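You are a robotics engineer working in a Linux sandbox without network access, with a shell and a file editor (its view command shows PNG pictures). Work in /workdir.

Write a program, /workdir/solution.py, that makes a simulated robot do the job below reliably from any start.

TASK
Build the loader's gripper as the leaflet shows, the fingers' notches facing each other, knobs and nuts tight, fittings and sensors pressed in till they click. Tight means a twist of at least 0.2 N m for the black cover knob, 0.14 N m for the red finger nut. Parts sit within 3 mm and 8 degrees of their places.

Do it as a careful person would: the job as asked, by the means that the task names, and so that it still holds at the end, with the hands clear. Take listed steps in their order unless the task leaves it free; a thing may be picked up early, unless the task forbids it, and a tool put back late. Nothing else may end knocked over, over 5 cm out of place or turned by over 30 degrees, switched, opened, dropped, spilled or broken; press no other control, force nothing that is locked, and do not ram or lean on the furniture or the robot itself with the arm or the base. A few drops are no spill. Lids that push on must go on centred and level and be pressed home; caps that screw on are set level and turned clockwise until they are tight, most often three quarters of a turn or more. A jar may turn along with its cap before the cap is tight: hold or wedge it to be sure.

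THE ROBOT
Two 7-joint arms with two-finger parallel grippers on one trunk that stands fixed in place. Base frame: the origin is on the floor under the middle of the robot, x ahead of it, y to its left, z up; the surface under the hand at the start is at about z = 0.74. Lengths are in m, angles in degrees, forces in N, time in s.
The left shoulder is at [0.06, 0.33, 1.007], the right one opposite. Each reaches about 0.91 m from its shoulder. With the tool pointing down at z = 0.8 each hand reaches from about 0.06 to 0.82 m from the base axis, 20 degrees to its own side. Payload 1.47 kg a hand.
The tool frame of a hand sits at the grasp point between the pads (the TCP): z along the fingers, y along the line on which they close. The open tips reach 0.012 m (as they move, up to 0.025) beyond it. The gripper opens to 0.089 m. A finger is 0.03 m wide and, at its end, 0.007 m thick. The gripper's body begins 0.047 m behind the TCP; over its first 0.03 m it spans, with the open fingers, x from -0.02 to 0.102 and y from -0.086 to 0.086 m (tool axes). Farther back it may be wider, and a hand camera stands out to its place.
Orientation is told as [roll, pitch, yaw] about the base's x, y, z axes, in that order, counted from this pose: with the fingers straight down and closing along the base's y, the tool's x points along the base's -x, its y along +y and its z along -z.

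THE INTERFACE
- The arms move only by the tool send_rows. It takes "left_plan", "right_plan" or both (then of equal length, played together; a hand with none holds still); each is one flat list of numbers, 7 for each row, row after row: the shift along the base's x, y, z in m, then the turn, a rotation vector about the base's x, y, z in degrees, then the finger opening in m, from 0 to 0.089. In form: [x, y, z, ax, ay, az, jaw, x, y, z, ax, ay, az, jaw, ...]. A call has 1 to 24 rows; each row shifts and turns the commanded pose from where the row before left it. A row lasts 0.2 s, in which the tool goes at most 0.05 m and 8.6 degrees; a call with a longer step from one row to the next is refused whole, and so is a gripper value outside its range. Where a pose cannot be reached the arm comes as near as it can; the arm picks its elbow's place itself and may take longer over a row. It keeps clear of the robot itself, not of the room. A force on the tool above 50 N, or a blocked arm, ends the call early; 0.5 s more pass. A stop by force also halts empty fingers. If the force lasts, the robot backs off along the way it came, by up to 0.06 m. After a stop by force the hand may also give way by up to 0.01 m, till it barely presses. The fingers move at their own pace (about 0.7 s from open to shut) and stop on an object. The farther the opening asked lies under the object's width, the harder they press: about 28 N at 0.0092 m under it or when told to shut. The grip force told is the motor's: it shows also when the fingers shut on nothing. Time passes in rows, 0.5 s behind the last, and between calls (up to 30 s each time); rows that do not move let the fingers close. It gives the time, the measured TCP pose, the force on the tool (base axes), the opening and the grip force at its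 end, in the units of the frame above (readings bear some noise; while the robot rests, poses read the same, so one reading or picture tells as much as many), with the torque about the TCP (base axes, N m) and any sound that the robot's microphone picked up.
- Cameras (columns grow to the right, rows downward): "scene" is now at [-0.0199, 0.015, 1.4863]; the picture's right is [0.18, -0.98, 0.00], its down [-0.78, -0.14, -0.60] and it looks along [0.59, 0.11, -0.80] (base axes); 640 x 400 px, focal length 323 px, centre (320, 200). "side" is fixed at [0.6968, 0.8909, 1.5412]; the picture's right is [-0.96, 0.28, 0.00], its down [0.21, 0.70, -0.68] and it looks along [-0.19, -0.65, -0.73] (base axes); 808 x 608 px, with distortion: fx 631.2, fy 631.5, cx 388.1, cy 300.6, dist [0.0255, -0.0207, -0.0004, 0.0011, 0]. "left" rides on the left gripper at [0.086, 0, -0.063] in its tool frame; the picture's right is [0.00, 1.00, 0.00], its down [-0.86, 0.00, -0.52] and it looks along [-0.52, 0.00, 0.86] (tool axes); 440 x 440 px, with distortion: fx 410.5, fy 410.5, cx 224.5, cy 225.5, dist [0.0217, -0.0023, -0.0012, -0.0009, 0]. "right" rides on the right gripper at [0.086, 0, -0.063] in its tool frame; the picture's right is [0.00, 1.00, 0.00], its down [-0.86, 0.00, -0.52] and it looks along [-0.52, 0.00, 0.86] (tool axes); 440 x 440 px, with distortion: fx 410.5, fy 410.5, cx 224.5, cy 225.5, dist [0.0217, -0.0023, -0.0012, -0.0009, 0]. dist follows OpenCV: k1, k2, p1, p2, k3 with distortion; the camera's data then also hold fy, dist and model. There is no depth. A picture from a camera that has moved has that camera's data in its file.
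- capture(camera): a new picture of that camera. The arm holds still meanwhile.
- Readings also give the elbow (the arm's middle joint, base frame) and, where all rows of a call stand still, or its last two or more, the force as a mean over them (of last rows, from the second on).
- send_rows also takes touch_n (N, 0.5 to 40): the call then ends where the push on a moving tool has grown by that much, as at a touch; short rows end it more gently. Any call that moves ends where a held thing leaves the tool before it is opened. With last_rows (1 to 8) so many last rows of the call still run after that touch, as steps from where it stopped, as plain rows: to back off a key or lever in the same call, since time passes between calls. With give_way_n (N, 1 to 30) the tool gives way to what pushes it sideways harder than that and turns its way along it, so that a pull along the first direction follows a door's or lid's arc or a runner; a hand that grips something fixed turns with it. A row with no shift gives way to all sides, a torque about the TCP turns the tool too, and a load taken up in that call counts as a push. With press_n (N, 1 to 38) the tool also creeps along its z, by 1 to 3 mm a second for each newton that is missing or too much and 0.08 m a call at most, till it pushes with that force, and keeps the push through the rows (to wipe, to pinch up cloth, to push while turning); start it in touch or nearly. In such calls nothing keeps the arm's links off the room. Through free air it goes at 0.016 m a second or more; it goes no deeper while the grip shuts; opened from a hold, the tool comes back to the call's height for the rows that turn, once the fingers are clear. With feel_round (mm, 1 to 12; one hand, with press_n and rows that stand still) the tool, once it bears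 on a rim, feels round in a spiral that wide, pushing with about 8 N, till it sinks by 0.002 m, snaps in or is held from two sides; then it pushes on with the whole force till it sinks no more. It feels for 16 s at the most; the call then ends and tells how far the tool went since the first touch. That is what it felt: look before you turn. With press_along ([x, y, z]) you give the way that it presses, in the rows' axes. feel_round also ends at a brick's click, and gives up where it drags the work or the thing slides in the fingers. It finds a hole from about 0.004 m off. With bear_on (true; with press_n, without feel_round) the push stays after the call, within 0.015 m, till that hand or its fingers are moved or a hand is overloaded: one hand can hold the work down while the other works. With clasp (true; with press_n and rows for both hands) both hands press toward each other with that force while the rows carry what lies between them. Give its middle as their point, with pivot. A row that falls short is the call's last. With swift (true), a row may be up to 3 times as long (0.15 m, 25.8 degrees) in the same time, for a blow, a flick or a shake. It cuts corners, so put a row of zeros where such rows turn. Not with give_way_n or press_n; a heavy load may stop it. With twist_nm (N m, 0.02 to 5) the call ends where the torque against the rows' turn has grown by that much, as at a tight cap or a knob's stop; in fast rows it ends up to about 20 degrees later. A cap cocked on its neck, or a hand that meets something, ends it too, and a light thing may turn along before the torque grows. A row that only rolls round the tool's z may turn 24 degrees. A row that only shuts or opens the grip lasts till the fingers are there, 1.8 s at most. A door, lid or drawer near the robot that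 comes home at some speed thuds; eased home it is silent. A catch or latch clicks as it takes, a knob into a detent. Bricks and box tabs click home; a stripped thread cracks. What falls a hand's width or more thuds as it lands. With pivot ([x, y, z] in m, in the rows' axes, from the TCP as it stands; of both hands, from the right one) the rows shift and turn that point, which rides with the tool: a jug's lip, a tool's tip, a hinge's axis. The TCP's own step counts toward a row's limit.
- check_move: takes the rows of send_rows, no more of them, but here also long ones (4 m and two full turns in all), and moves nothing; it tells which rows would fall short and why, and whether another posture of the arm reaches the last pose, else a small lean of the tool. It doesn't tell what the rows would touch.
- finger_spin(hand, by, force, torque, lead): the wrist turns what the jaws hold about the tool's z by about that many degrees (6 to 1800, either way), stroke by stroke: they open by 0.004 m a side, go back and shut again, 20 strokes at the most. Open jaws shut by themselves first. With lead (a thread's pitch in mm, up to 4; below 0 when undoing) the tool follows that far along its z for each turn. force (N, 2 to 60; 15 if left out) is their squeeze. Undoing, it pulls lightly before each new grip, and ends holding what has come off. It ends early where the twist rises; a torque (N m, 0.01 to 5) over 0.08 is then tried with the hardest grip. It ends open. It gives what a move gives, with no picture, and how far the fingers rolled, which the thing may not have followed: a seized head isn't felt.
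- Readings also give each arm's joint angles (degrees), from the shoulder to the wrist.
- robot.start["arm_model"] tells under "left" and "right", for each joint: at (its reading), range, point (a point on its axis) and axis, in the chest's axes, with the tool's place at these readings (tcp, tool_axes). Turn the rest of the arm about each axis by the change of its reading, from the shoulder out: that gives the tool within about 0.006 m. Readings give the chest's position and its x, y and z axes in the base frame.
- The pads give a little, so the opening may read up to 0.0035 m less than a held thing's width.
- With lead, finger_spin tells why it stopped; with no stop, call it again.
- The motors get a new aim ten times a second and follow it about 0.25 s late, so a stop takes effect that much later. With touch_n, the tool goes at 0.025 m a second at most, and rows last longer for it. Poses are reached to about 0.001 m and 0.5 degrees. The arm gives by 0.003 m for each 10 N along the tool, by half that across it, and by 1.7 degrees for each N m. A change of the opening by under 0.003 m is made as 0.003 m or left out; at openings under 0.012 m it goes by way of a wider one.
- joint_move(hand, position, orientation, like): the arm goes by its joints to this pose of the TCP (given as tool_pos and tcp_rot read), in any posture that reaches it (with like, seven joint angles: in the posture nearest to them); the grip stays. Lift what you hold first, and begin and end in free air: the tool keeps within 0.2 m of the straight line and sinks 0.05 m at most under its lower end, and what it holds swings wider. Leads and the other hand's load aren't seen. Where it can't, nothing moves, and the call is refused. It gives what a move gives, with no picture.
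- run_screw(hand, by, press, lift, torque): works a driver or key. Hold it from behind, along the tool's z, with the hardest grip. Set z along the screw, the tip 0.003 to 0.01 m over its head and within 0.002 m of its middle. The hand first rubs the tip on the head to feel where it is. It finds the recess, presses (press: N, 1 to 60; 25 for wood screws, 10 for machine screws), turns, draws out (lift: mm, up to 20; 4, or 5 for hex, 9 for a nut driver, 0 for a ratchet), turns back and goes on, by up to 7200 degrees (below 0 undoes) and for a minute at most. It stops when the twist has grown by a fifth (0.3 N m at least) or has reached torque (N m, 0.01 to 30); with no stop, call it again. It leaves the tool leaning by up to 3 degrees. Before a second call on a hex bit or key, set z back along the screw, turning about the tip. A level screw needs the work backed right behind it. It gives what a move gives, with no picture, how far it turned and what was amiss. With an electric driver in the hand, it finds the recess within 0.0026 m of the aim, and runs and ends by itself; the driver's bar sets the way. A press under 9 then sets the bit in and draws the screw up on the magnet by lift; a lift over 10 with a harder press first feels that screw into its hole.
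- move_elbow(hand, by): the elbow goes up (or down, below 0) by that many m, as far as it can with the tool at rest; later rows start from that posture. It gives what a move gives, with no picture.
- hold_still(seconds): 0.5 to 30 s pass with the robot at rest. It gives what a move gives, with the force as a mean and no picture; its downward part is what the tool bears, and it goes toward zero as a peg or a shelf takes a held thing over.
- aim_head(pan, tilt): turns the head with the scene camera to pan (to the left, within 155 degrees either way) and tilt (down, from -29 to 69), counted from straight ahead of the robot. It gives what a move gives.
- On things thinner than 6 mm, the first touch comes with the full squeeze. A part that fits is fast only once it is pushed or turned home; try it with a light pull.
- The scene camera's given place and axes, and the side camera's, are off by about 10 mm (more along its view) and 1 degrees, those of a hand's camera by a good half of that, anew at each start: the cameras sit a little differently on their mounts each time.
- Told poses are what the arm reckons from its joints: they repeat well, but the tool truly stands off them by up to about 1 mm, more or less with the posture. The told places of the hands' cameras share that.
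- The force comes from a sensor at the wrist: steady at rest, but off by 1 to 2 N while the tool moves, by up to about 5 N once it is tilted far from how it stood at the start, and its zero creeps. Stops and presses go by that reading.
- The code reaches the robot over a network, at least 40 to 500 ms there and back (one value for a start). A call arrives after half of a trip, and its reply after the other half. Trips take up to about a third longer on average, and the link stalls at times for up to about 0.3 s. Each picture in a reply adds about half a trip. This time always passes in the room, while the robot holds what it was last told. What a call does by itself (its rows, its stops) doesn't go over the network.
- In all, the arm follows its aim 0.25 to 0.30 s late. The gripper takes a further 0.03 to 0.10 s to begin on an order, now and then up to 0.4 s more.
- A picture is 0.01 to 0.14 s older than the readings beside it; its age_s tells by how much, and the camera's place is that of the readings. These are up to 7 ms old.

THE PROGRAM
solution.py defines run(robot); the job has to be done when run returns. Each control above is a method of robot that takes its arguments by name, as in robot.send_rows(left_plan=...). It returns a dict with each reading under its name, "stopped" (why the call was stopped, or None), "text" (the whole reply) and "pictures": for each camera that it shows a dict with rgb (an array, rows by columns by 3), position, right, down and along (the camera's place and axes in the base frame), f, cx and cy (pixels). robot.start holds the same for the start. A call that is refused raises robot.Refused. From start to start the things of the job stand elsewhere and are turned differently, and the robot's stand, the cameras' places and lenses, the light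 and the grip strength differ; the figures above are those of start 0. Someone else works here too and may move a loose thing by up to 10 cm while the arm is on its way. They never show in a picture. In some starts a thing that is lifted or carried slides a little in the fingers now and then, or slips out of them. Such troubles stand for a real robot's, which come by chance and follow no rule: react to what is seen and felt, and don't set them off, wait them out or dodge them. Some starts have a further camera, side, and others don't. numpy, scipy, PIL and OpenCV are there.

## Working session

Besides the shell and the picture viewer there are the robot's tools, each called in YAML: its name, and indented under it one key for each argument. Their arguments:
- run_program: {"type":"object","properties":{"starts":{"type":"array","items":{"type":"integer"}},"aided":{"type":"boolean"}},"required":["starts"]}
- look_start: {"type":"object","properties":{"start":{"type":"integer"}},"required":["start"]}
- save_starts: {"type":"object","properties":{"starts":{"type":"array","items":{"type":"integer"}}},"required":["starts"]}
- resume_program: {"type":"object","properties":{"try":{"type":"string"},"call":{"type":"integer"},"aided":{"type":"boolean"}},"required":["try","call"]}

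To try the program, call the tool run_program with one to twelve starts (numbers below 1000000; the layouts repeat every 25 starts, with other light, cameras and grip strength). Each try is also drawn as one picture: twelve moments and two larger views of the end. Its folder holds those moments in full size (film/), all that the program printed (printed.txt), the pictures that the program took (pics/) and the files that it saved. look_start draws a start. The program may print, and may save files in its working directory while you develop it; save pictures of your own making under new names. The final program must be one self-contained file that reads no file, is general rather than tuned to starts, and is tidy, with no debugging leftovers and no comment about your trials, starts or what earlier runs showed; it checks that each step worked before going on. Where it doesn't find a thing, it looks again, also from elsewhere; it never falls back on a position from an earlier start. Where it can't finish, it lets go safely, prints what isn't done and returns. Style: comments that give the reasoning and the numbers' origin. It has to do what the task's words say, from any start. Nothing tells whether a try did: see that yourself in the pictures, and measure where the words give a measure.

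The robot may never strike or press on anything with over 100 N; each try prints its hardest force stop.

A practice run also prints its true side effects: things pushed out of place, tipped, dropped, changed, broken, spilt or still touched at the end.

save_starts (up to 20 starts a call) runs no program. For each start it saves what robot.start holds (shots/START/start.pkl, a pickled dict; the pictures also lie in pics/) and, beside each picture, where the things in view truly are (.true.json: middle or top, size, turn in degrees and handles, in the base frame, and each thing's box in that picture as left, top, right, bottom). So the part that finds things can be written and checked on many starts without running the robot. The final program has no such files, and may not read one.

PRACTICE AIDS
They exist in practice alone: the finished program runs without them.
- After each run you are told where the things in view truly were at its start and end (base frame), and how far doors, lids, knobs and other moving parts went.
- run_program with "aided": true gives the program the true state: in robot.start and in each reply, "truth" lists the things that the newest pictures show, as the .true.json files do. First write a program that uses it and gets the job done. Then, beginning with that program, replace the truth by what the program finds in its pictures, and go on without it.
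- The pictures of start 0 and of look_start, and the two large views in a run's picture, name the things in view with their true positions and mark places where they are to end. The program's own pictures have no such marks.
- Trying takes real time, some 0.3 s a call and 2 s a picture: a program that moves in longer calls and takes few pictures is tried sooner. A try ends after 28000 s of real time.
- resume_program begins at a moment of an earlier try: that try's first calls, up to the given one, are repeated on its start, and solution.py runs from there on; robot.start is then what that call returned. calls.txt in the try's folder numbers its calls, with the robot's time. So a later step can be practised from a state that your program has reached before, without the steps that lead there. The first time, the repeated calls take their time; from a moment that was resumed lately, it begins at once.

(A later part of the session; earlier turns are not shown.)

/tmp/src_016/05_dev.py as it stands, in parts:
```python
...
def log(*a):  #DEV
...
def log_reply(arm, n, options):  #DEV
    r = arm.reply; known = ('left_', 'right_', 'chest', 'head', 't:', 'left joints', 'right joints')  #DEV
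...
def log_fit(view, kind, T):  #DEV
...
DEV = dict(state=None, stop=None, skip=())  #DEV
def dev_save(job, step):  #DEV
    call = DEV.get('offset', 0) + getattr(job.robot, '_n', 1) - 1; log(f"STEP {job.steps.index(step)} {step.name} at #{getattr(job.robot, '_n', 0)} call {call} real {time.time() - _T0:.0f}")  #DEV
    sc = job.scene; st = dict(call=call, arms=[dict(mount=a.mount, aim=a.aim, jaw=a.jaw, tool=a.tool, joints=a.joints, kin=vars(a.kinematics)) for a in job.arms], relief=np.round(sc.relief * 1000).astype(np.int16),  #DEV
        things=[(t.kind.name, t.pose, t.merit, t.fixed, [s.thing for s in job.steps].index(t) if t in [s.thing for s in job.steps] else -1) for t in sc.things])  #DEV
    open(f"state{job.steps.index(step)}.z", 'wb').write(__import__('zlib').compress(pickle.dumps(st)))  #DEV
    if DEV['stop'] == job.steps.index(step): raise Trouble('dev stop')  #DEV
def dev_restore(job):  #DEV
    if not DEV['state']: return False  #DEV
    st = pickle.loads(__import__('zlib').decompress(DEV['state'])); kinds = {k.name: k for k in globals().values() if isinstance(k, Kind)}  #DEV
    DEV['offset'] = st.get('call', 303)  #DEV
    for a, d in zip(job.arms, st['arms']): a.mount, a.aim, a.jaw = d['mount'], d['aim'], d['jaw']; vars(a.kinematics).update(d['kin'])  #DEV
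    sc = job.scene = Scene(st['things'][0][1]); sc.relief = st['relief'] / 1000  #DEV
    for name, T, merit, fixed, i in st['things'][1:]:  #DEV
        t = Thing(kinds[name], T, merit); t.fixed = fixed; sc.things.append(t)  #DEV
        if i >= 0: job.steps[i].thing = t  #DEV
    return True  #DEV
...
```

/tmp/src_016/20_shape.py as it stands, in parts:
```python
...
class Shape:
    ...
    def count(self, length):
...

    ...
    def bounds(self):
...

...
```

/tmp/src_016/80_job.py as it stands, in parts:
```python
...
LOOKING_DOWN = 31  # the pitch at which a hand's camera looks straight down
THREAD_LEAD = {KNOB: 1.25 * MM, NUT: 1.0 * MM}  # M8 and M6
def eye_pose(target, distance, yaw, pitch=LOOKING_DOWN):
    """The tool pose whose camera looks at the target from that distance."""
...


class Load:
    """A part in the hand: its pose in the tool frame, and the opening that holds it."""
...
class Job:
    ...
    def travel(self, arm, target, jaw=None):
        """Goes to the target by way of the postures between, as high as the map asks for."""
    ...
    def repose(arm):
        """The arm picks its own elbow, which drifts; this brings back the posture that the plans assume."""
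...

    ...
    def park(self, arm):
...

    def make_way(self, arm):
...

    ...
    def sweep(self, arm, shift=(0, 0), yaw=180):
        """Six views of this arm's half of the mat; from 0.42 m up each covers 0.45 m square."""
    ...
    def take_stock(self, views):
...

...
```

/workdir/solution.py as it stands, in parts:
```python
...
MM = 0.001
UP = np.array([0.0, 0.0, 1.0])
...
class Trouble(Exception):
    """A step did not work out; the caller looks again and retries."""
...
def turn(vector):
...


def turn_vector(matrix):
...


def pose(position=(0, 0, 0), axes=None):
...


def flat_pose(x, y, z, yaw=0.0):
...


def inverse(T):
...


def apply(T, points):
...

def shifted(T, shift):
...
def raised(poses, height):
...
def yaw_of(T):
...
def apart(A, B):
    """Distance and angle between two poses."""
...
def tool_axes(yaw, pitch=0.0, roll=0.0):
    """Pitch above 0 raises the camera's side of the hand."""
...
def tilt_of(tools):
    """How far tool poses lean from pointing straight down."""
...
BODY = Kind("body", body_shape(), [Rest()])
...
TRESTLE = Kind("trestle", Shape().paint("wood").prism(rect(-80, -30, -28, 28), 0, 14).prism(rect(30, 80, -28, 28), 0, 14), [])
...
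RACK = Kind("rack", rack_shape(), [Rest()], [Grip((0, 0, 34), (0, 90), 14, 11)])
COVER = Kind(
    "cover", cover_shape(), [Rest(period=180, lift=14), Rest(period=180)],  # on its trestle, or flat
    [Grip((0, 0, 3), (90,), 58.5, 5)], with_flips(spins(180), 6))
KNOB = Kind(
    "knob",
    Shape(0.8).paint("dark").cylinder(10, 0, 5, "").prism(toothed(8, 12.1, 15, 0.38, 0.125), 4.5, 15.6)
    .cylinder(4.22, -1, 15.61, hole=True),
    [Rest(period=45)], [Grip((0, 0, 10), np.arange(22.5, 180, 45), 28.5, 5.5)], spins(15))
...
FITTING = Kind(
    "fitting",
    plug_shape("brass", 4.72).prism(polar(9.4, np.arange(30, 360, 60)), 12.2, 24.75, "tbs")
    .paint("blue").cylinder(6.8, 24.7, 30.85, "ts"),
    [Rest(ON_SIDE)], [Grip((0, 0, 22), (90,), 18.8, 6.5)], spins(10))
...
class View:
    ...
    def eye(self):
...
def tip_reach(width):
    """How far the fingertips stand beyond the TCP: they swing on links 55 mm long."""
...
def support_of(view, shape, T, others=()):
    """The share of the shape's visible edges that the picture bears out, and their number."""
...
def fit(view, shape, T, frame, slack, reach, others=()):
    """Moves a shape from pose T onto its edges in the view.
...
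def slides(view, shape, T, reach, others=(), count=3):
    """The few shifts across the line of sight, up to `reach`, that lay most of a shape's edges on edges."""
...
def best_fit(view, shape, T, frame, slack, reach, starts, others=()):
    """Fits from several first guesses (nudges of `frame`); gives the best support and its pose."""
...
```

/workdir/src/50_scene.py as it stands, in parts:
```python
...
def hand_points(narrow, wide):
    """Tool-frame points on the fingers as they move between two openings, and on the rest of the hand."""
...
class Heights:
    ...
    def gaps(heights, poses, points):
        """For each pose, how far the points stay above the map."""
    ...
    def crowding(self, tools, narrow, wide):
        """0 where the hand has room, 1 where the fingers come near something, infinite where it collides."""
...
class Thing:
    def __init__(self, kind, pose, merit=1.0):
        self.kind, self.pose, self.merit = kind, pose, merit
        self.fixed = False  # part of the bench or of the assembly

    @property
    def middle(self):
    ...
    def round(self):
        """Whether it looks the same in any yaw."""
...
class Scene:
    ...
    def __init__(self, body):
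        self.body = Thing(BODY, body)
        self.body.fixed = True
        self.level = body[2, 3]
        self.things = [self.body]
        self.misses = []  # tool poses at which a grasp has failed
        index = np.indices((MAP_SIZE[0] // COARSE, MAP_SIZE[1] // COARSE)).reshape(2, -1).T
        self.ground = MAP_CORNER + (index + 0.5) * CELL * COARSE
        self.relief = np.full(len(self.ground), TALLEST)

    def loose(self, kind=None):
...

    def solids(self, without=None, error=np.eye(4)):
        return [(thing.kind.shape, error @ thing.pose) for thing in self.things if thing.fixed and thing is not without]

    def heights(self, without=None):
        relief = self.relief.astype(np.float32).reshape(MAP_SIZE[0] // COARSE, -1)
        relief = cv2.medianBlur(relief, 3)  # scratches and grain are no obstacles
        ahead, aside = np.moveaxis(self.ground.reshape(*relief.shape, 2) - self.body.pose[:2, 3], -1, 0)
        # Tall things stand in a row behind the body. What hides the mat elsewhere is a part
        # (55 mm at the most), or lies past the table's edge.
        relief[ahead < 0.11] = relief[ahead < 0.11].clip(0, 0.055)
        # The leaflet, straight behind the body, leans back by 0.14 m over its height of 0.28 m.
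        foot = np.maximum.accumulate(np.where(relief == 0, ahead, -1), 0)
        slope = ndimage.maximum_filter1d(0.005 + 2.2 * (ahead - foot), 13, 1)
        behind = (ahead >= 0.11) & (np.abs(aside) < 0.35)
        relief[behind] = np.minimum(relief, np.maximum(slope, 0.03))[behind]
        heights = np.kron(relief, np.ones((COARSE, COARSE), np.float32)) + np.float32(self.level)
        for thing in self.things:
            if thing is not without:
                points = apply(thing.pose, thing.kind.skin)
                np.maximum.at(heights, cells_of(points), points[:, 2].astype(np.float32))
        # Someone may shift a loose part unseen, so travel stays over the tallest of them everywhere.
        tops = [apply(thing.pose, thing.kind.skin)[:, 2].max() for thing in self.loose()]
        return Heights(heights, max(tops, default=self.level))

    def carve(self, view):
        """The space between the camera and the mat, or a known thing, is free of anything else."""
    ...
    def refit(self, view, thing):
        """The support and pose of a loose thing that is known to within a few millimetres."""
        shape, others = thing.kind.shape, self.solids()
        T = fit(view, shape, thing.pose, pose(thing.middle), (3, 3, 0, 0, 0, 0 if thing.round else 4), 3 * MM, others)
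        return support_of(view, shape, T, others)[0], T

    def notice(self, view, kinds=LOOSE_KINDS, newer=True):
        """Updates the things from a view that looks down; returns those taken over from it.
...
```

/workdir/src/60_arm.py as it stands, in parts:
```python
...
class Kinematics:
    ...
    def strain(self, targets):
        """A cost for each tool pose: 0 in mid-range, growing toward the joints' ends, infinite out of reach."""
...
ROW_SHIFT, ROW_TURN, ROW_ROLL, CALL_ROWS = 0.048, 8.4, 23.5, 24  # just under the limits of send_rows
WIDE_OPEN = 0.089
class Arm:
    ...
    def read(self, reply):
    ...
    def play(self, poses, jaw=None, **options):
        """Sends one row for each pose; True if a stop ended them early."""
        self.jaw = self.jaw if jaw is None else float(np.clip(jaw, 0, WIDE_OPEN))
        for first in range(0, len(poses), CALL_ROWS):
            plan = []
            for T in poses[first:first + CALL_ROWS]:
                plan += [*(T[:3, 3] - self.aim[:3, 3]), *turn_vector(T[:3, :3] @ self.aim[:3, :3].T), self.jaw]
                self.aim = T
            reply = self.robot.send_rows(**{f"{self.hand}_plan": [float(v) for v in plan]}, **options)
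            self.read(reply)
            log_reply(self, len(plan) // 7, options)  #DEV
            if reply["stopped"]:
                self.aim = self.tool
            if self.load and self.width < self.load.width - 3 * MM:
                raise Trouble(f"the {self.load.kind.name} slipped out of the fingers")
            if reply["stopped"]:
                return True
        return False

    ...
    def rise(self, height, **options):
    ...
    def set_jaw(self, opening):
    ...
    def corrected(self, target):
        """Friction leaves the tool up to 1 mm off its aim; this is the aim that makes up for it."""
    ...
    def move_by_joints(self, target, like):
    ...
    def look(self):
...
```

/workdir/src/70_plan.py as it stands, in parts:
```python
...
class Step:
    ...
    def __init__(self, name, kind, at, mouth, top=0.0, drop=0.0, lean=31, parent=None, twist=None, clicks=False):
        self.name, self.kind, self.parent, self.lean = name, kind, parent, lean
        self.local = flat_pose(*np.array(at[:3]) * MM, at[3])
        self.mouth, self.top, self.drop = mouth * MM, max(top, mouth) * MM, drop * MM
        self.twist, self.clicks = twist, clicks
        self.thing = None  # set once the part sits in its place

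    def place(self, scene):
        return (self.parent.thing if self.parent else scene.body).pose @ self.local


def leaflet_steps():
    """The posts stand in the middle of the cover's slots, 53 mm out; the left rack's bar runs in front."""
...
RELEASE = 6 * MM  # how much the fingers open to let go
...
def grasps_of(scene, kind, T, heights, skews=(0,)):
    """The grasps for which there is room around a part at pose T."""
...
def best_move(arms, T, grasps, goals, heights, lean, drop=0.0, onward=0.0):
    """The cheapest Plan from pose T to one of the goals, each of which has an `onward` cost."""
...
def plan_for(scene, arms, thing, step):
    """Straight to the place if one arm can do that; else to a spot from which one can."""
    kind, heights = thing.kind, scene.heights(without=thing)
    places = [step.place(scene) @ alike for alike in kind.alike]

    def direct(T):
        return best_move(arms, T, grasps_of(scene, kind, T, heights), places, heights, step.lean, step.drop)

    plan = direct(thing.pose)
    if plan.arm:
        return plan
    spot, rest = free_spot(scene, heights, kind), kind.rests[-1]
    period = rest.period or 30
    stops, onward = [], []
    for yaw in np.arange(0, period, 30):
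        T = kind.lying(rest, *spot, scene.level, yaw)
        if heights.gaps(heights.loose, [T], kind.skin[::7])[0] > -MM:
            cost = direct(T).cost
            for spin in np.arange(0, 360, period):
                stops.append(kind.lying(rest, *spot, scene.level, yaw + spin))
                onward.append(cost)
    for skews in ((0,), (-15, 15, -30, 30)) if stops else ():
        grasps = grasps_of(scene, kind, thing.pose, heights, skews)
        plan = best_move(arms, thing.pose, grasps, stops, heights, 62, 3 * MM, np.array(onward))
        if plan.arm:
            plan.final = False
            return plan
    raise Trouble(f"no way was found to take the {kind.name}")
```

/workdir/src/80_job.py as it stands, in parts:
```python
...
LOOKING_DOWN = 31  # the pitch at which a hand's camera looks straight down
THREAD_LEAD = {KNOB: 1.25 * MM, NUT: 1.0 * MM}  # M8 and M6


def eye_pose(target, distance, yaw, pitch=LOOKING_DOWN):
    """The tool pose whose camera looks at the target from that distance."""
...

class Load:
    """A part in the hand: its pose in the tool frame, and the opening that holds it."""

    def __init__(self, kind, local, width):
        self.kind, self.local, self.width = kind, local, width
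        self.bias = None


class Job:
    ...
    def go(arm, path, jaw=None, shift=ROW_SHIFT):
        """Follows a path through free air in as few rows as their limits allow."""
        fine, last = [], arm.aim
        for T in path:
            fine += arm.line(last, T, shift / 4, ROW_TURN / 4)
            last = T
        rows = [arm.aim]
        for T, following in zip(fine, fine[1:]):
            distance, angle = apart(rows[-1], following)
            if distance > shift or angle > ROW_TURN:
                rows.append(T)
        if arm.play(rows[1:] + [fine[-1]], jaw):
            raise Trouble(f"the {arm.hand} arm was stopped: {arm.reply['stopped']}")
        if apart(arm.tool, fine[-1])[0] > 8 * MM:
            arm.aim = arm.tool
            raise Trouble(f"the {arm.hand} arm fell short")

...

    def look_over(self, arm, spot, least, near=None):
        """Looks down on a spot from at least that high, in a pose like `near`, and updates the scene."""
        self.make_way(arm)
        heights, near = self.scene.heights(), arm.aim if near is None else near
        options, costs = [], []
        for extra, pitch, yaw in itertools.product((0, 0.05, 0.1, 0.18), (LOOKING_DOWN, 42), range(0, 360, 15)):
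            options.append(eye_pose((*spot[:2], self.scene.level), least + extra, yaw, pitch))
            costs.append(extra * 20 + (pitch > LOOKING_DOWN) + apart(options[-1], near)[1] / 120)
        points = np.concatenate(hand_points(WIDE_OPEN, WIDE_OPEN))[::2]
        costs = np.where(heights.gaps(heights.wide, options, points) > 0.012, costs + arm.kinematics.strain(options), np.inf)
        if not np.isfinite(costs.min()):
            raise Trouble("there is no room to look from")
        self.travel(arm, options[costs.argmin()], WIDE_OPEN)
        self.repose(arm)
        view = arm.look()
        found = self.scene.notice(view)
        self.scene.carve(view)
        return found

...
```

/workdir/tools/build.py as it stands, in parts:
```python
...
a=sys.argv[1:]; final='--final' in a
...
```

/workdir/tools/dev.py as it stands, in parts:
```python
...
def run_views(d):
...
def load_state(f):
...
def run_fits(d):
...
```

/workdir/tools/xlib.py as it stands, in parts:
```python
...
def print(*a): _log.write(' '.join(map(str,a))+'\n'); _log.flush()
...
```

```bash
cd /workdir && python3 - <<'E'
s=open('src/80_job.py').read()
head=s[:s.index('    def look_over(self')]
head=head.replace('''class Load:
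    """A part in the hand: its pose in the tool frame, and the opening that holds it."""

    def __init__(self, kind, local, width):
        self.kind, self.local, self.width = kind, local, width
        self.bias = None
''','''class Load:
    """A part in the hand: its pose in the tool frame, the opening that holds it, and where it lay."""

    def __init__(self, kind, local, width, origin):
        self.kind, self.local, self.width, self.origin = kind, local, width, origin
        self.bias = None
''').replace('''        if apart(arm.tool, fine[-1])[0] > 8 * MM:
            arm.aim = arm.tool
            raise''','''        if apart(arm.tool, fine[-1])[0] > 6 * MM:
            raise''')
tail='''    def view_of(self, arms, target, least, pitches, near=None):
        """Looks at a target from at least that far, at the first pitch that suits, in a pose like `near`."""
        heights = self.scene.heights()
        options, costs = [], []
        for extra, rank, yaw in itertools.product((0, 0.05, 0.1, 0.18), range(len(pitches)), range(0, 360, 15)):
            options.append(eye_pose(target, least + extra, yaw, pitches[rank]))
            costs.append(extra * 20 + rank + (0 if near is None else apart(options[-1], near)[1] / 120))
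        points = np.concatenate(hand_points(WIDE_OPEN, WIDE_OPEN))[::2]
        costs = np.where(heights.gaps(heights.wide, options, points) > 0.012, costs, np.inf)
        costs = np.array([costs + arm.kinematics.strain(options) for arm in arms])
        if not np.isfinite(costs.min()):
            raise Trouble("there is no room to look from")
        which, option = np.unravel_index(costs.argmin(), costs.shape)
        arm = arms[which]
        self.make_way(arm)
        self.travel(arm, options[option], WIDE_OPEN)
        self.repose(arm)
        return arm, arm.look()

    def look_over(self, arms, spot, least, near=None, pitches=(LOOKING_DOWN, 42)):
        """Looks down on a spot and updates the scene; gives the things found."""
        _, view = self.view_of(arms, (*spot[:2], self.scene.level), least, pitches, near)
        found = self.scene.notice(view)
        self.scene.carve(view)
        return found

    def choose(self, step):
        """The known part that suits the step best, and the plan for it."""
        side = np.sign(step.place(self.scene)[1, 3] - self.scene.body.pose[1, 3])
        things = sorted(self.scene.loose(step.kind), key=lambda thing: -side * thing.middle[1] - 3 * min(thing.merit, 0.4))
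        for thing in things:
            plan = plan_for(self.scene, self.arms, thing, step)
            if plan.arm:
                return thing, plan
        if things:
            self.scene.things = [thing for thing in self.scene.things if thing not in things]
        raise Trouble(f"no way was found to take a {step.kind.name}")

    def locate(self, step):
        """A part for the step, freshly seen from near by, and the plan for it."""
        kind, shifts = step.kind, [(0, 0), (0.05, -0.08), (-0.05, 0.06)]
        while self.scene.loose(kind) or shifts:
            if not self.scene.loose(kind):
                shift = shifts.pop(0)
                self.take_stock([view for arm in self.arms for view in self.sweep(arm, shift)])
                continue
            thing, plan = self.choose(step)
            # From 0.4 m the view takes in the 10 cm by which someone may have moved the part.
            for least, pitches in ((0.2 + kind.radius, (LOOKING_DOWN, 42)), (0.4, (20, 42, LOOKING_DOWN))):
                found = self.look_over([plan.arm], thing.middle, least, thing.pose @ plan.grasp.taking, pitches)
                found = [other for other in found if other.kind is kind]
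                if found:
                    thing = min(found, key=lambda other: np.linalg.norm(other.middle - thing.middle))
                    plan = plan_for(self.scene, self.arms, thing, step)
                    if plan.arm:
                        return thing, plan
                    break
            if thing in self.scene.things:
                self.scene.things.remove(thing)
        raise Trouble(f"no {kind.name} was found within reach")

    @staticmethod
    def see_load(arm, view):
        """Measures how the part lies in the fingers; True if it has slid since the last look.

        Flat pads leave it three ways to slide: along their two sides, and by turning between
        them. One camera misjudges distance by a millimetre or two, but by the same in each
        look; so the first look, at which the part still lies where it was, notes that bias.
        """
        load, shape = arm.load, arm.load.kind.shape
        pads, known = arm.tool @ pose((0, 0, tip_reach(load.width) - 6 * MM)), arm.tool @ load.local
        sliding, slid = (4, 0.5, 4, 0.2, 4, 0.2), False
        if load.bias is None:
            T = fit(view, shape, known, pads, (1, 1.5, 0.3, 0.2, 0.2, 0.4), 2.5 * MM)
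            support = support_of(view, shape, T)[0]
            load.bias = inverse(fit(view, shape, T, pads, sliding, 2 * MM)) @ T
        else:
            T = fit(view, shape, known, pads, (0.2, 0.3, 0.2, 0.1, 0.1, 0.1), 1 * MM)
            support = support_of(view, shape, T)[0]
            starts = [(0, 0, z, 0, pitch, 0) for z in (0, 4) for pitch in (0, -8, 8)]
            starts += [(*(shift @ pads[:3, :3] / MM * (1, 0, 1)), 0, 0, 0) for shift in slides(view, shape, known, 0.01)]
            better, free = best_fit(view, shape, known, pads, sliding, 2 * MM, starts)
            change = inverse(pads) @ free @ load.bias @ inverse(known) @ pads  #DEV
            log("    free", load.kind.name, support, better, change[:3, 3] * 1000, turn_vector(change[:3, :3]), "SLID" * bool(better > support + 0.15))  #DEV
            # A slide of 1 mm takes about half of the edges off their places; chance gains far less.
            if better > support + 0.15:
                T, support, slid = free @ load.bias, better, True
        change = inverse(pads) @ T @ inverse(known) @ pads  #DEV
        log("    load", load.kind.name, support, change[:3, 3] * 1000, turn_vector(change[:3, :3]))  #DEV
        log_fit(view, load.kind, T)  #DEV
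        if support < 0.4:
            raise Trouble(f"it does not show how the {load.kind.name} lies in the fingers")
        load.local = inverse(arm.tool) @ T
        return slid

    def see_place(self, arm, view, step):
        """Gives the error of the arm's own reckoning, as the body shows it; updates the step's rack."""
        scene, body = self.scene, self.scene.body
        held = [(arm.load.kind.shape, arm.tool @ arm.load.local)] if arm.load else []
        frame = pose(step.place(scene)[:3, 3])
        seen = fit(view, BODY.shape, body.pose, frame, (1, 1, 0.7, 0.15, 0.15, 0.2), 2.5 * MM, scene.solids([body]) + held)
        error = seen @ inverse(body.pose)
        log("    error", (apply(error, frame[:3, 3]) - frame[:3, 3]) * 1000, turn_vector(error[:3, :3]), support_of(view, BODY.shape, seen, scene.solids([body]) + held))  #DEV
        log_fit(view, BODY, seen)  #DEV
        if step.parent:
            # A rack slides along its slot at a touch, and takes along what sits on its post.
            rack = step.parent.thing
            riders = [other.thing for other in self.steps if other.parent is step.parent and other.thing]
            stack = Stack([(thing.kind.shape, inverse(rack.pose) @ thing.pose) for thing in [rack] + riders])
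            others, T = scene.solids([rack] + riders, error) + held, error @ rack.pose
            starts = [(x, 0, 0, 0, 0, 0) for x in (0, -2.5, 2.5)]
            support, T = best_fit(view, stack, T, T, (1.5, 0.7, 0, 0, 0, 0.5), 2 * MM, starts, others)
            move = inverse(error) @ T @ inverse(rack.pose)
            for thing in [rack] + riders:
                thing.pose = move @ thing.pose
            T = fit(view, RACK.shape, T, T, (0.4, 0.4, 0, 0, 0, 0.2), 0.7 * MM, scene.solids([rack], error) + held)
            log("    rack", support, (inverse(error @ rack.pose) @ T)[:3, 3] * 1000, "at", (inverse(step.parent.place(scene)) @ inverse(error) @ T)[:3, 3] * 1000)  #DEV
            log_fit(view, RACK, T)  #DEV
            rack.pose = inverse(error) @ T
        return error

    # ---- handling

    def pick(self, thing, plan):
        arm, grasp, kind = plan.arm, plan.grasp, thing.kind
        self.make_way(arm)
        tool = thing.pose @ grasp.taking
        tips = apply(tool, hand_points(grasp.width, grasp.width)[0])[:, 2].min()
        gap = max(0.03, apply(thing.pose, kind.skin)[:, 2].max() + 0.012 - tips)
        self.travel(arm, raised(tool, gap), grasp.opening)
        view = arm.look()  #DEV
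        support, T = self.scene.refit(view, thing)  #DEV
        support, T = self.scene.refit(arm.look(), thing)  #FINAL
        log("    pregrasp", kind.name, support, (T - thing.pose)[:3, 3] * 1000, yaw_of(T) - yaw_of(thing.pose))  #DEV
        log_fit(view, kind, T)  #DEV
        if support < 0.45 or apart(T, thing.pose)[0] > 5 * MM:
            raise Trouble(f"the {kind.name} is no longer where it was seen")
        thing.pose, tool = T, T @ grasp.taking
        arm.move(arm.corrected(raised(tool, 0.012)), 0.01)
        if arm.move(arm.corrected(tool), 2 * MM, touch_n=5):
            if arm.tool[2, 3] > tool[2, 3] + 2 * MM:
                self.scene.misses.append(tool)
                raise Trouble(f"a finger met something beside the {kind.name}")
            arm.rise(0.7 * MM)
        arm.set_jaw(grasp.width - FIRM)
        if not -5 * MM < arm.width - grasp.width < 2 * MM + 4 * MM * (not plan.final):
            self.scene.misses.append(tool)
            raise Trouble(f"the fingers missed the {kind.name}")
        self.scene.things.remove(thing)
        if kind is COVER and 0.01 < thing.middle[2] - self.scene.level < 0.025:
            self.scene.things.append(Thing(TRESTLE, flat_pose(*thing.middle[:2], self.scene.level, yaw_of(T)), fixed=True))
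        arm.load = Load(kind, inverse(arm.tool) @ tool @ inverse(grasp.local), arm.width, T)
        if plan.final:
            self.see_load(arm, arm.look())

    def let_go(self, arm):
        load, arm.load = arm.load, None
        arm.set_jaw(load.width + RELEASE + 1.5 * MM)
        self.scene.things.append(Thing(load.kind, arm.tool @ load.local))
        return self.scene.things[-1]

    def set_down(self, arm, goal):
        tool = goal @ inverse(arm.load.local)
        if apart(arm.aim, tool)[0] > 0.005:
            self.travel(arm, raised(tool, 0.018))
            arm.move(raised(tool, -8 * MM), 1.5 * MM, touch_n=3)
        self.let_go(arm).pose = goal
        arm.rise(0.04)

    def lower_in(self, arm, step, tool):
        """Lowers the part from just over its mouth; True if it gets as deep as it should."""
        arm.move(raised(tool, step.mouth + 3.5 * MM), 5 * MM)
        if self.see_load(arm, arm.look()):
            return False
        end = arm.corrected(tool)
        enough = step.mouth - 0.8 * MM if step.twist else step.drop + 2.5 * MM
        # A light touch finds the seat. Mouths have lead-ins 2 mm wide, down which a firmer push guides the part.
        for push in (4, 10):
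            rows, height = [], arm.aim[2, 3] - tool[2, 3]
            while height > -2 * MM:
                # A stop takes 0.25 s to act, so the rows are short wherever a touch is likely.
                height -= 3 * MM if step.drop + 5.5 * MM < height < step.mouth - 6 * MM else 0.8 * MM
                rows.append(raised(end, height))
            arm.play(rows, touch_n=push)
            log("    left", push, (arm.tool - tool)[:3, 3] @ tool[:3, :3] * 1000 * (1, 1, 0), (arm.tool - tool)[2, 3] * 1000, arm.force)  #DEV
            if arm.tool[2, 3] - tool[2, 3] < enough:
                return True
        return False

    def insert(self, arm, step):
        """Brings the part that the arm holds into its place; gives the tool's pose with the part fully home."""
        hover = step.top + (0.022 if step.parent else 0.014)
        self.travel(arm, raised(step.seat(self.scene) @ inverse(arm.load.local), hover))
        arm.clicked = False
        # Later tries go a lead-in's width to each side.
        for aside in ((0, 0), (0, 0), (-2, 0), (2, 0), (0, 2), (0, -2)):
            view = arm.look()
            self.see_load(arm, view)
            error = self.see_place(arm, view, step)
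            tool = error @ step.seat(self.scene) @ inverse(arm.load.local)
            tool = shifted(tool, turn((0, 0, yaw_of(tool))) @ (*aside, 0) * MM)
            arm.move(raised(tool, step.top + 8 * MM), 8 * MM)
            if self.lower_in(arm, step, tool):
                return tool
            arm.rise(tool[2, 3] + hover - arm.aim[2, 3])
        raise Trouble(f"the {step.name} does not go in")

    def screw(self, arm, step, seated):
        """Runs a knob or nut down its stud, stroke by stroke, and tightens it. The fingers end open round it."""
        load, arm.load = arm.load, None
        grip, lead = step.kind.grips[0], THREAD_LEAD[step.kind]
        # Across the pads the part is centred, whatever the camera says.
        axis = apply(arm.tool, load.local[:3, 3] * (abs(load.local[0, 3]) > 1.5 * MM, 0, 1))
        axis[2] = (seated @ load.local)[2, 3] + grip.middle[2] - grip.depth + tip_reach(grip.width)
        height = arm.tool[2, 3] - seated[2, 3]

        def clockwise(start, angles):
            return [flat_pose(*axis, -angle) @ pose(-axis) @ start for angle in angles]

        def room():
            return 168 - arm.kinematics.sense * arm.joints[6]

        def regrip():
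            """Back by whole lobes of the knob, and toward where the stud pulled the hand."""
            axis[:2] += np.clip(0.1 * arm.force[:2], -1, 1) * MM
            arm.set_jaw(load.width + CLEAR)
            arm.aim = raised(arm.aim, (arm.tool - arm.aim)[2, 3])  # rolling rows follow the thread by themselves
            upright = pose(axis + max(height, 0) * UP, tool_axes(yaw_of(arm.tool) + 180))
            arm.move(upright)
            arm.play(clockwise(upright, -22.5 * np.arange(1, 2 * int((335 - room()) / 45) + 1)))
            arm.set_jaw(load.width - LIGHT)
            if arm.width < load.width - 3 * MM:
                raise Trouble(f"the {step.name} is no longer between the fingers")

        for stroke in range(16):  # about 7 strokes of 315 degrees bring it down
            before = arm.joints[6]
            pace = 15 if stroke else 8  # the first grip may be askew, and only a pure roll may go fast
            if room() < 30 or not arm.play(clockwise(arm.aim, np.arange(pace, room(), pace)), twist_nm=0.08):
                height -= lead * abs(arm.joints[6] - before) / 360
                regrip()
                continue
            height -= lead * abs(arm.joints[6] - before) / 360
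            if room() < 70:
                regrip()
            # The sensor's zero is off by a few hundredths, so the aim is half as much again as is asked for.
            arm.set_jaw(load.width - FIRM)
            twists = []
            while len(twists) < 12 and max(twists, default=0) < 1.5 * step.twist:
                arm.play(clockwise(arm.aim, (2, 4)))
                twists.append(arm.moment[2])
            arm.set_jaw(load.width + CLEAR)
            log("    twists", np.array(twists), arm.moment[2], "height", height * 1000, stroke)  #DEV
            if max(twists) - arm.moment[2] > 1.15 * step.twist:
                return
            regrip()
        raise Trouble(f"the {step.name} does not get tight")

    def centre_slide(self, arm, step):
        """With the fingers round its nut, pushes a rack back to the middle of its slot."""
        place = step.parent.place(self.scene)
        for _ in range(3):
            self.see_place(arm, arm.look(), step)
            off = (step.parent.thing.pose - place)[:3, 3] @ place[:3, 0]
            if abs(off) < 1.3 * MM:
                return
            log("    centring", off * 1000)  #DEV
            arm.set_jaw(step.kind.grips[0].width - LIGHT)
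            arm.move(shifted(arm.aim, -off * place[:3, 0]), 1 * MM)
            arm.set_jaw(step.kind.grips[0].width + CLEAR)

    def press(self, arm, step, error):
        """Presses on the part's top with the shut fingers till it clicks: plugs need up to 30 N."""
        top = apply(error @ step.place(self.scene), (0, 0, step.kind.shape.bounds()[1, 2]))
        options = [pose(top - axes[:, 2] * tip_reach(0), axes) for axes in
                   [tool_axes(yaw_of(self.scene.body.pose) + yaw) for yaw in range(0, 360, 15)]]
        heights = self.scene.heights(without=step.thing)
        tool = options[np.argmin(heights.crowding(options, 0.0, 0.0) + arm.kinematics.strain(options))]
        self.travel(arm, raised(tool, 0.014), 0.0)
        arm.move(arm.corrected(tool), 1 * MM, touch_n=3)
        for _ in range(10):
            if arm.clicked or arm.force[2] > 34 or arm.tool[2, 3] < tool[2, 3] - 4 * MM:
                break
            arm.move(raised(arm.aim, -3 * MM), 1 * MM)  # about 7 N more
        log("    pressed", arm.clicked, (arm.tool[2, 3] - tool[2, 3]) * 1000, arm.force)  #DEV
        arm.move(raised(tool, 0.03), 0.01)
        if not arm.clicked:
            raise Trouble(f"the {step.name} did not click")

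    def examine(self, arm, view, step):
        """How the view shows the step's part: the support, its pose, and the arm's error."""
        error = self.see_place(arm, view, step)
        seat, shape = error @ step.seat(self.scene), step.kind.shape
        others = self.scene.solids([step.thing], error)
        # It sits on its guide, so a miss is mostly one of height or lean. Only a rack is free to slide.
        slack = (2, 2, 0.5, 1, 1, 2) if step.kind is RACK else (0.6, 0.6, 2, 2, 2, 5)
        starts = [(0, 0, z, 0, 0, 0) for z in np.arange(0, step.mouth / MM + 2, 4)]
        starts += [(0, 0, 0, 0, 0, yaw) for yaw in (-20, 20) if step.kind in (KNOB, FITTING)]
        support, T = best_fit(view, shape, seat, pose(apply(seat, step.kind.middle)), slack, 2.5 * MM, starts, others)
        off = inverse(seat) @ T  #DEV
        log("    sits", step.name, support, off[:3, 3] * 1000, turn_vector(off[:3, :3]))  #DEV
        log_fit(view, step.kind, T)  #DEV
        return support, inverse(error) @ T, error

    def confirm(self, arm, step, higher=0.0):
        """Checks that the part sits in its place, or up to so much higher; gives the arm and its error.

        A doubt is settled from a second point of view. If the part does not sit, it counts as loose again.
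        """
        thing, view = step.thing, arm and arm.look()
        for pitches in (None, (5, 15, 25), (25, 15)):
            if pitches:
                arm, view = self.view_of([arm] if arm else self.arms, thing.middle, 0.18, pitches)
            elif not arm:
                continue
            support, T, error = self.examine(arm, view, step)
            seat = step.seat(self.scene)
            shift = apply(T, thing.kind.middle) - apply(seat, thing.kind.middle)
            lean = np.degrees(np.arccos(min(1.0, T[:3, 2] @ seat[:3, 2])))
            if support > 0.55 and np.linalg.norm(shift[:2]) < 2.5 * MM and shift[2] < 2.5 * MM + higher and lean < 6:
                if thing.kind is RACK:
                    thing.pose = flat_pose(*T[:2, 3], seat[2, 3], yaw_of(T))
                return arm, error, T
        thing.pose, thing.fixed, step.thing = T, False, None
        if support < 0.55:
            self.scene.things.remove(thing)
        raise Trouble(f"the {step.name} does not sit in its place")

    # ---- the steps

    def fetch(self, step):
        """Takes a part for the step, by way of other spots if need be; gives the arm that holds it."""
        for _ in range(4):
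            thing, plan = self.locate(step)
            log("  plan", plan.arm.hand, plan.final, plan.cost, tilt_of(thing.pose @ plan.grasp.taking), plan.goal[:3, 3], plan.grasp.opening)  #DEV
            self.pick(thing, plan)
            if plan.final:
                step.alike = inverse(step.place(self.scene)) @ plan.goal
                return plan.arm
            self.set_down(plan.arm, plan.goal)
        raise Trouble(f"the {step.kind.name} could not be brought within reach")

    def mount(self, step):
        """Does a step, or what is left of it."""
        arm = None
        if step.thing and step.twist:  # on its stud, but not tight: it is taken anew
            _, _, step.thing.pose = self.confirm(None, step, step.mouth)
            step.thing.fixed, step.thing = False, None
        if not step.thing:
            arm = self.fetch(step)
            seated = self.insert(arm, step)
            step.thing = Thing(step.kind, step.seat(self.scene), fixed=True)
            self.scene.things.append(step.thing)
            if step.twist:
                self.screw(arm, step, seated)
                if step.parent:
                    self.centre_slide(arm, step)
            else:
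                self.scene.things.remove(self.let_go(arm))
            arm.rise(0.045)
        if step.clicks:
            arm, error, _ = self.confirm(arm, step, step.drop + 2 * MM)
            self.press(arm, step, error)
        self.confirm(arm, step)
        step.done = True

    def recover(self):
        """Brings both hands, empty, into free air."""
        for arm in self.arms:
            load = arm.load
            if load and arm.width > load.width - 3 * MM:
                self.set_down(arm, load.origin)
            elif load:
                arm.load = None
                log("SLIP", load.kind.name, arm.tool[:3, 3], load.origin[:3, 3])  #DEV
                self.scene.fallen.append((load.kind, apply(arm.tool @ load.local, load.kind.middle)))
            elif arm.jaw < arm.width - 2 * MM:
                arm.set_jaw(arm.width + CLEAR)
            if self.scene and arm.tool[2, 3] < self.scene.level + 0.15:
                arm.rise(0.04)
            arm.move_by_joints(arm.tool, arm.joints)  # this sets the commanded pose anew

    def persist(self, action, *arguments):
        """Tries an action up to five times."""
        for attempt in range(5):
            try:
                if attempt:
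                    self.recover()
                    while self.scene and self.scene.fallen:
                        self.search(*self.scene.fallen.pop())
                return action(*arguments)
            except (Trouble, self.robot.Refused) as trouble:
                print(f"Trouble: {trouble}")
                log("TROUBLE", trouble)  #DEV
        raise Trouble("five tries have failed")

    def search(self, kind, spot):
        self.look_over(self.arms, spot, 0.3)
        for pitch in (0, 10): self.view_of(self.arms, (*spot[:2], self.scene.level), 0.25, (pitch, 20), self.arms[0].tool @ flat_pose(0, 0, 0, 90 * pitch / 10))  #DEV

    def build(self):
        if not dev_restore(self): self.persist(self.survey)  #DEV
        self.persist(self.survey)  #FINAL
        for step in self.steps:
            if step.thing: step.done = True; continue  #DEV
            dev_save(self, step)  #DEV
            self.persist(self.mount, step)

    def finish(self):
        """Lets go and draws the hands back, come what may, and tells what is not done."""
        try:
            if not all(step.done for step in self.steps):
                self.recover()
            for arm in self.arms:
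                self.park(arm)
        except (Trouble, self.robot.Refused) as trouble:
            print(f"Trouble while drawing back: {trouble}")
        left = [step.name for step in self.steps if not step.done]
        print(f"Not done: {', '.join(left)}." if left else "The gripper is built.")


def run(robot):
    job = Job(robot)
    try:
        job.build()
    except Trouble as trouble:
        print(f"Giving up: {trouble}")
    job.finish()
'''
open('src/80_job.py','w').write(head+tail)
def sub(f,a,b,n=1):
    s=open(f).read(); assert s.count(a)>=1,(f,a); open(f,'w').write(s.replace(a,b) if n==0 else s.replace(a,b,n))
f='src/80_job.py'
sub(f,'''# M8 and M6
''','''# M8 and M6
# Openings relative to a part's width: a grip of about 12 N, the full 28 N, and room to turn round it.
LIGHT, FIRM, CLEAR = 4 * MM, 12 * MM, 9 * MM
''')
f='src/70_plan.py'
sub(f,'''        self.thing = None  # set once the part sits in its place

    def place(self, scene):
        return (self.parent.thing if self.parent else scene.body).pose @ self.local
''','''        self.alike = np.eye(4)  # which of the poses that count as its place the part takes
        self.thing = None  # set once the part is in its place
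        self.done = False

    def place(self, scene):
        return (self.parent.thing if self.parent else scene.body).pose @ self.local

    def seat(self, scene):
        return self.place(scene) @ self.alike
''')
sub(f,'''    raise Trouble(f"no way was found to take the {kind.name}")''','''    return plan''')
f='src/50_scene.py'
sub(f,'''    def __init__(self, kind, pose, merit=1.0):
        self.kind, self.pose, self.merit = kind, pose, merit
        self.fixed = False  # part of the bench or of the assembly
''','''    def __init__(self, kind, pose, merit=1.0, fixed=False):
        self.kind, self.pose, self.merit = kind, pose, merit
        self.fixed = fixed  # part of the bench or of the assembly
''')
sub(f,'''        self.body = Thing(BODY, body)
        self.body.fixed = True
''','''        self.body = Thing(BODY, body, fixed=True)
''')
sub(f,'''        self.misses = []''','''        self.fallen = []  # the kinds of parts that have slipped out, and over which spots
        self.misses = []''')
sub(f,'''    def solids(self, without=None, error=np.eye(4)):
        return [(thing.kind.shape, error @ thing.pose) for thing in self.things if thing.fixed and thing is not without]''','''    def solids(self, without=(), error=np.eye(4)):
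        return [(thing.kind.shape, error @ thing.pose) for thing in self.things if thing.fixed and thing not in without]''')
sub(f,'max(tops, default=self.level))','min(max(tops, default=self.level), self.level + 0.055))')
f='src/20_shape.py'
open(f,'a').write('''

class Stack:
    """Shapes at fixed poses, which are fitted as one."""

    def __init__(self, members):
        self.members = members

    def edges(self, eye):
        edges = [(T, *shape.edges(apply(inverse(T), eye))) for shape, T in self.members]
        return (np.concatenate([apply(T, points) for T, points, _ in edges]),
                np.concatenate([tangents @ T[:3, :3].T for T, _, tangents in edges]))

    def contains(self, points):
        return np.any([shape.contains(apply(inverse(T), points)) for shape, T in self.members], 0)
''')
f='src/60_arm.py'
sub(f,'''            plan = []
            for T in poses[first:first + CALL_ROWS]:
                plan += [*(T[:3, 3] - self.aim[:3, 3]), *turn_vector(T[:3, :3] @ self.aim[:3, :3].T), self.jaw]
                self.aim = T
            reply = self.robot.send_rows(**{f"{self.hand}_plan": [float(v) for v in plan]}, **options)
            self.read(reply)
            log_reply(self, len(plan) // 7, options)  #DEV
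            if reply["stopped"]:
                self.aim = self.tool
''','''            plan, last = [], self.aim
            for T in poses[first:first + CALL_ROWS]:
                plan += [*(T[:3, 3] - last[:3, 3]), *turn_vector(T[:3, :3] @ last[:3, :3].T), self.jaw]
                last = T
            reply = self.robot.send_rows(**{f"{self.hand}_plan": [float(v) for v in plan]}, **options)
            self.read(reply)
            self.aim = last  #DEV
            log_reply(self, len(plan) // 7, options)  #DEV
            self.aim = self.tool if reply["stopped"] else last
''')
f='src/05_dev.py'
sub(f,"if i >= 0: job.steps[i].thing = t","if i >= 0: job.steps[i].thing = t; job.steps[i].alike = inverse(job.steps[i].place(sc)) @ T if not job.steps[i].parent and t.kind is not RACK else np.eye(4)")
sub(f,"dict(mount=a.mount,","dict(offset=a.offset, mount=a.mount,")
sub(f,"vars(a.kinematics).update(d['kin'])","vars(a.kinematics).update(d['kin']); a.offset = d.get('offset', a.offset)")
E
python3 tools/build.py && python3 -m pyflakes solution.py 2>/dev/null | head
```

```text
1953 lines
```

```bash
cd /workdir && python3 - <<'E'
def sub(f,a,b,n=1):
    s=open(f).read(); assert s.count(a)>=1,(f,a); open(f,'w').write(s.replace(a,b) if n==0 else s.replace(a,b,n))
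f='src/80_job.py'
sub(f,'''        arm = None
        if step.thing and step.twist:  # on its stud, but not tight: it is taken anew
            _, _, step.thing.pose = self.confirm(None, step, step.mouth)
            step.thing.fixed, step.thing = False, None
        if not step.thing:
            arm = self.fetch(step)
            seated = self.insert(arm, step)
            step.thing''','''        arm = None
        if not step.thing or step.twist:
            if step.thing:
                arm, seated = self.take_on_stud(step)
            else:
                arm = self.fetch(step)
                seated = self.insert(arm, step)
            step.thing''')
sub(f,'''    def mount(self, step):''','''    def take_on_stud(self, step):
        """Grips a knob or nut anew whose screwing was broken off; gives the arm and its pose when home."""
        _, _, T = self.confirm(None, step, step.mouth)
        thing, heights = step.thing, self.scene.heights(without=step.thing)
        thing.pose = T = flat_pose(*T[:3, 3], yaw_of(T))
        plan = best_move(self.arms, T, grasps_of(self.scene, step.kind, T, heights), [T], heights, step.lean)
        if not plan.arm:
            raise Trouble(f"there is no room to grip the {step.name}")
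        self.pick(thing, plan)
        return plan.arm, raised(plan.arm.tool, step.seat(self.scene)[2, 3] - T[2, 3])

    def mount(self, step):''')
sub(f,'''        while self.scene.loose(kind) or shifts:
            if not self.scene.loose(kind):
                shift = shifts.pop(0)
''','''        for _ in range(8):
            if not self.scene.loose(kind):
                if not shifts:
                    break
                shift = shifts.pop(0)
''')
sub(f,'''        side = np.sign(step.place(self.scene)[1, 3] - self.scene.body.pose[1, 3])
        things = sorted(self.scene.loose(step.kind), key=lambda thing: -side * thing.middle[1] - 3 * min(thing.merit, 0.4))
''','''        side = np.sign(step.place(self.scene)[1, 3] - self.scene.body.pose[1, 3])
        # First one that lies up on the assembly, then one that is plainly seen on the step's side.
        things = sorted(self.scene.loose(step.kind), reverse=True, key=lambda thing: (
            thing.middle[2] > self.scene.level + 0.035, side * thing.middle[1] + 3 * min(thing.merit, 0.4)))
''')
sub('src/50_scene.py','shape, others = thing.kind.shape, self.solids()','shape, others = thing.kind.shape, self.solids([thing])')
E
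cat > /tmp/a.py <<'E'
exec(open('tools/dev.py').read())
class A: pass
def fake(v):
    a=A(); a.tool=v.tool; a.load=None; return a
def job_at(d,i):
    sc,st=load_state(f'{d}/state{i}.z'); job=Job.__new__(Job); job.scene=sc; job.steps=leaflet_steps()
    for t in sc.things[1:]:
        if t.step>=0: job.steps[t.step].thing=t
    for s in job.steps:
        if s.thing: s.alike=inverse(s.place(sc))@s.thing.pose if s.kind is not RACK else np.eye(4)
        if s.thing and s.parent: s.alike[:3,3]=0
    return job,st['call']
log_fit=lambda *a:None
d='runs/016_start7'; vs={v.number:v for v in run_views(d)}; F=run_fits(d)
for nums in ((50,53,56),(87,91,94,96,99)):
    a=fake(vs[nums[0]]); k,T=F[nums[0]][0]; a.load=Load(k,inverse(a.tool)@T,vs[nums[0]].width,T)
    for n in nums: a.tool=vs[n].tool; Job.see_load(a,vs[n])
d='runs/016_start2'; vs={v.number:v for v in run_views(d)}
for i in range(1,16):
    job,call=job_at(d,i); v=vs[call+1]; t=time.time(); job.examine(fake(v),v,job.steps[i-1]); print('   time',round(time.time()-t,2))
E
python3 /tmp/a.py 2>&1 | grep -v error | sed -E 's/([0-9]\.[0-9]{2})[0-9]+/\1/g; s/ +/ /g'
```

```text
 load pinion 0.67 [ 0.00 0.00 -0.00] [-0.00 -0.02 -0.00]
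 free pinion 0.72 0.72 [ 2.23 0.34 -2.22] [ 0.01 5.12 -0.00] 
 load pinion 0.72 [-0.01 0.15 -0.01] [-0.00 -0.00 -0.00]
 free pinion 0.72 0.72 [ 2.01 0.00 -1.63] [ 0.00 1.53 -0. ] 
 load pinion 0.72 [-0.01 0.01 -0.03] [ 0.00 -0.00 0. ]
 load rack 0.61 [ 0.08 -0.01 -0.10] [0.03 0.02 0.01]
 free rack 0.64 0.67 [ 0.78 -0.21 -1.46] [ 0.04 -0.47 -0.05] 
 load rack 0.64 [-0.11 -0.09 -0.04 ] [ 0.03 -0.00 -0.04]
 free rack 0.63 0.73 [0.00 0.18 0.30 ] [ 0.07 11.34 -0.08] 
 load rack 0.63 [0.03 0.09 0.01] [ 0.01 -0.00 -0.03]
 free rack 0.64 0.67 [ 0.83 -0.21 -1.35] [ 0.02 -0.40 -0.03] 
 load rack 0.64 [-0.03 -0.10 -0.00] [ 0.02 -0.00 -0.02 ]
 free rack 0.64 0.73 [-0.12 0.18 0.44] [ 0.04 10.89 -0.05] 
 load rack 0.64 [0.04 0.21 0.03] [ 0.01 -0.00 -0.02]
 sits pinion 0.81 [-0.12 0.06 -0.70] [-0.15 1.01 0.00]
 time 0.19
 sits left rack 0.90 [ 0.11 -0.34 0.11] [ 0.47 -0.22 -0.18]
 time 0.25
 sits right rack 0.89 [ 0.30 0.26 -0.00] [-0.32 -0.04 -0.13]
 time 0.29
 sits cover 0.90 [-0.20 0.54 0.30] [ 0.10 -0.07 -0.14]
 time 0.34
 sits left knob 0.72 [-0.08 0.06 -0.23] [ -0.24 -0.85 -18.53]
 time 0.24
 sits right knob 0.77 [ 0.11 0.09 -0.49] [ 1.93 -0.98 -18.43]
 time 0.29
 rack 0.82 [0.98 0.13 0. ] at [-1.33 -0.51 -0. ]
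 sits left riser 0.92 [ 0.27 -0.10 -0.18] [-0.66 -0.29 0.09]
 time 0.91
 rack 0.83 [-0.22 0.19 0. ] at [ 0.40 0.34 -0. ]
 sits right riser 0.88 [-0.14 -0.03 -0.30] [-0.30 -0.03 0.25]
 time 0.99
 rack 0.70 [0.50 0.20 0. ] at [-2.71 -0.60 -0. ]
 sits left notched finger 0.73 [-0.18 -0.25 1.24] [-0.42 -0.07 -0.34]
 time 0.97
 rack 0.71 [-0.06 0.00 0. ] at [-0.34 0.26 -0. ]
 sits right notched finger 0.71 [-0.39 -0.11 1.11 ] [-0.04 -0.52 -0.07]
 time 1.03
 rack 0.70 [0.04 0.21 0. ] at [-3.61 -1.13 -0. ]
 sits left nut 0.76 [ 0.26 -0.13 1.15] [-1.12 -0.82 -0.00]
 time 0.98
 rack 0.69 [-0.13 0.07 0. ] at [ 1.88 0.70 -0. ]
 sits right nut 0.58 [-0.38 0.43 -0.05 ] [ 0.69 -0.90 0.00]
 time 1.0
 sits left fitting 0.79 [ 0.24 -0.03 0.48] [-0.09 -0.30 -2.00]
 time 0.54
 sits right fitting 0.77 [ 0.06 -0.32 0.02] [-0.80 0.06 -0.95]
 time 0.62
 sits left sensor 0.72 [-0.50 -0.62 0.02] [-0.71 0.84 0.00]
 time 0.46
```

```bash
cd /workdir && python3 tools/build.py
```

```text
1968 lines
```

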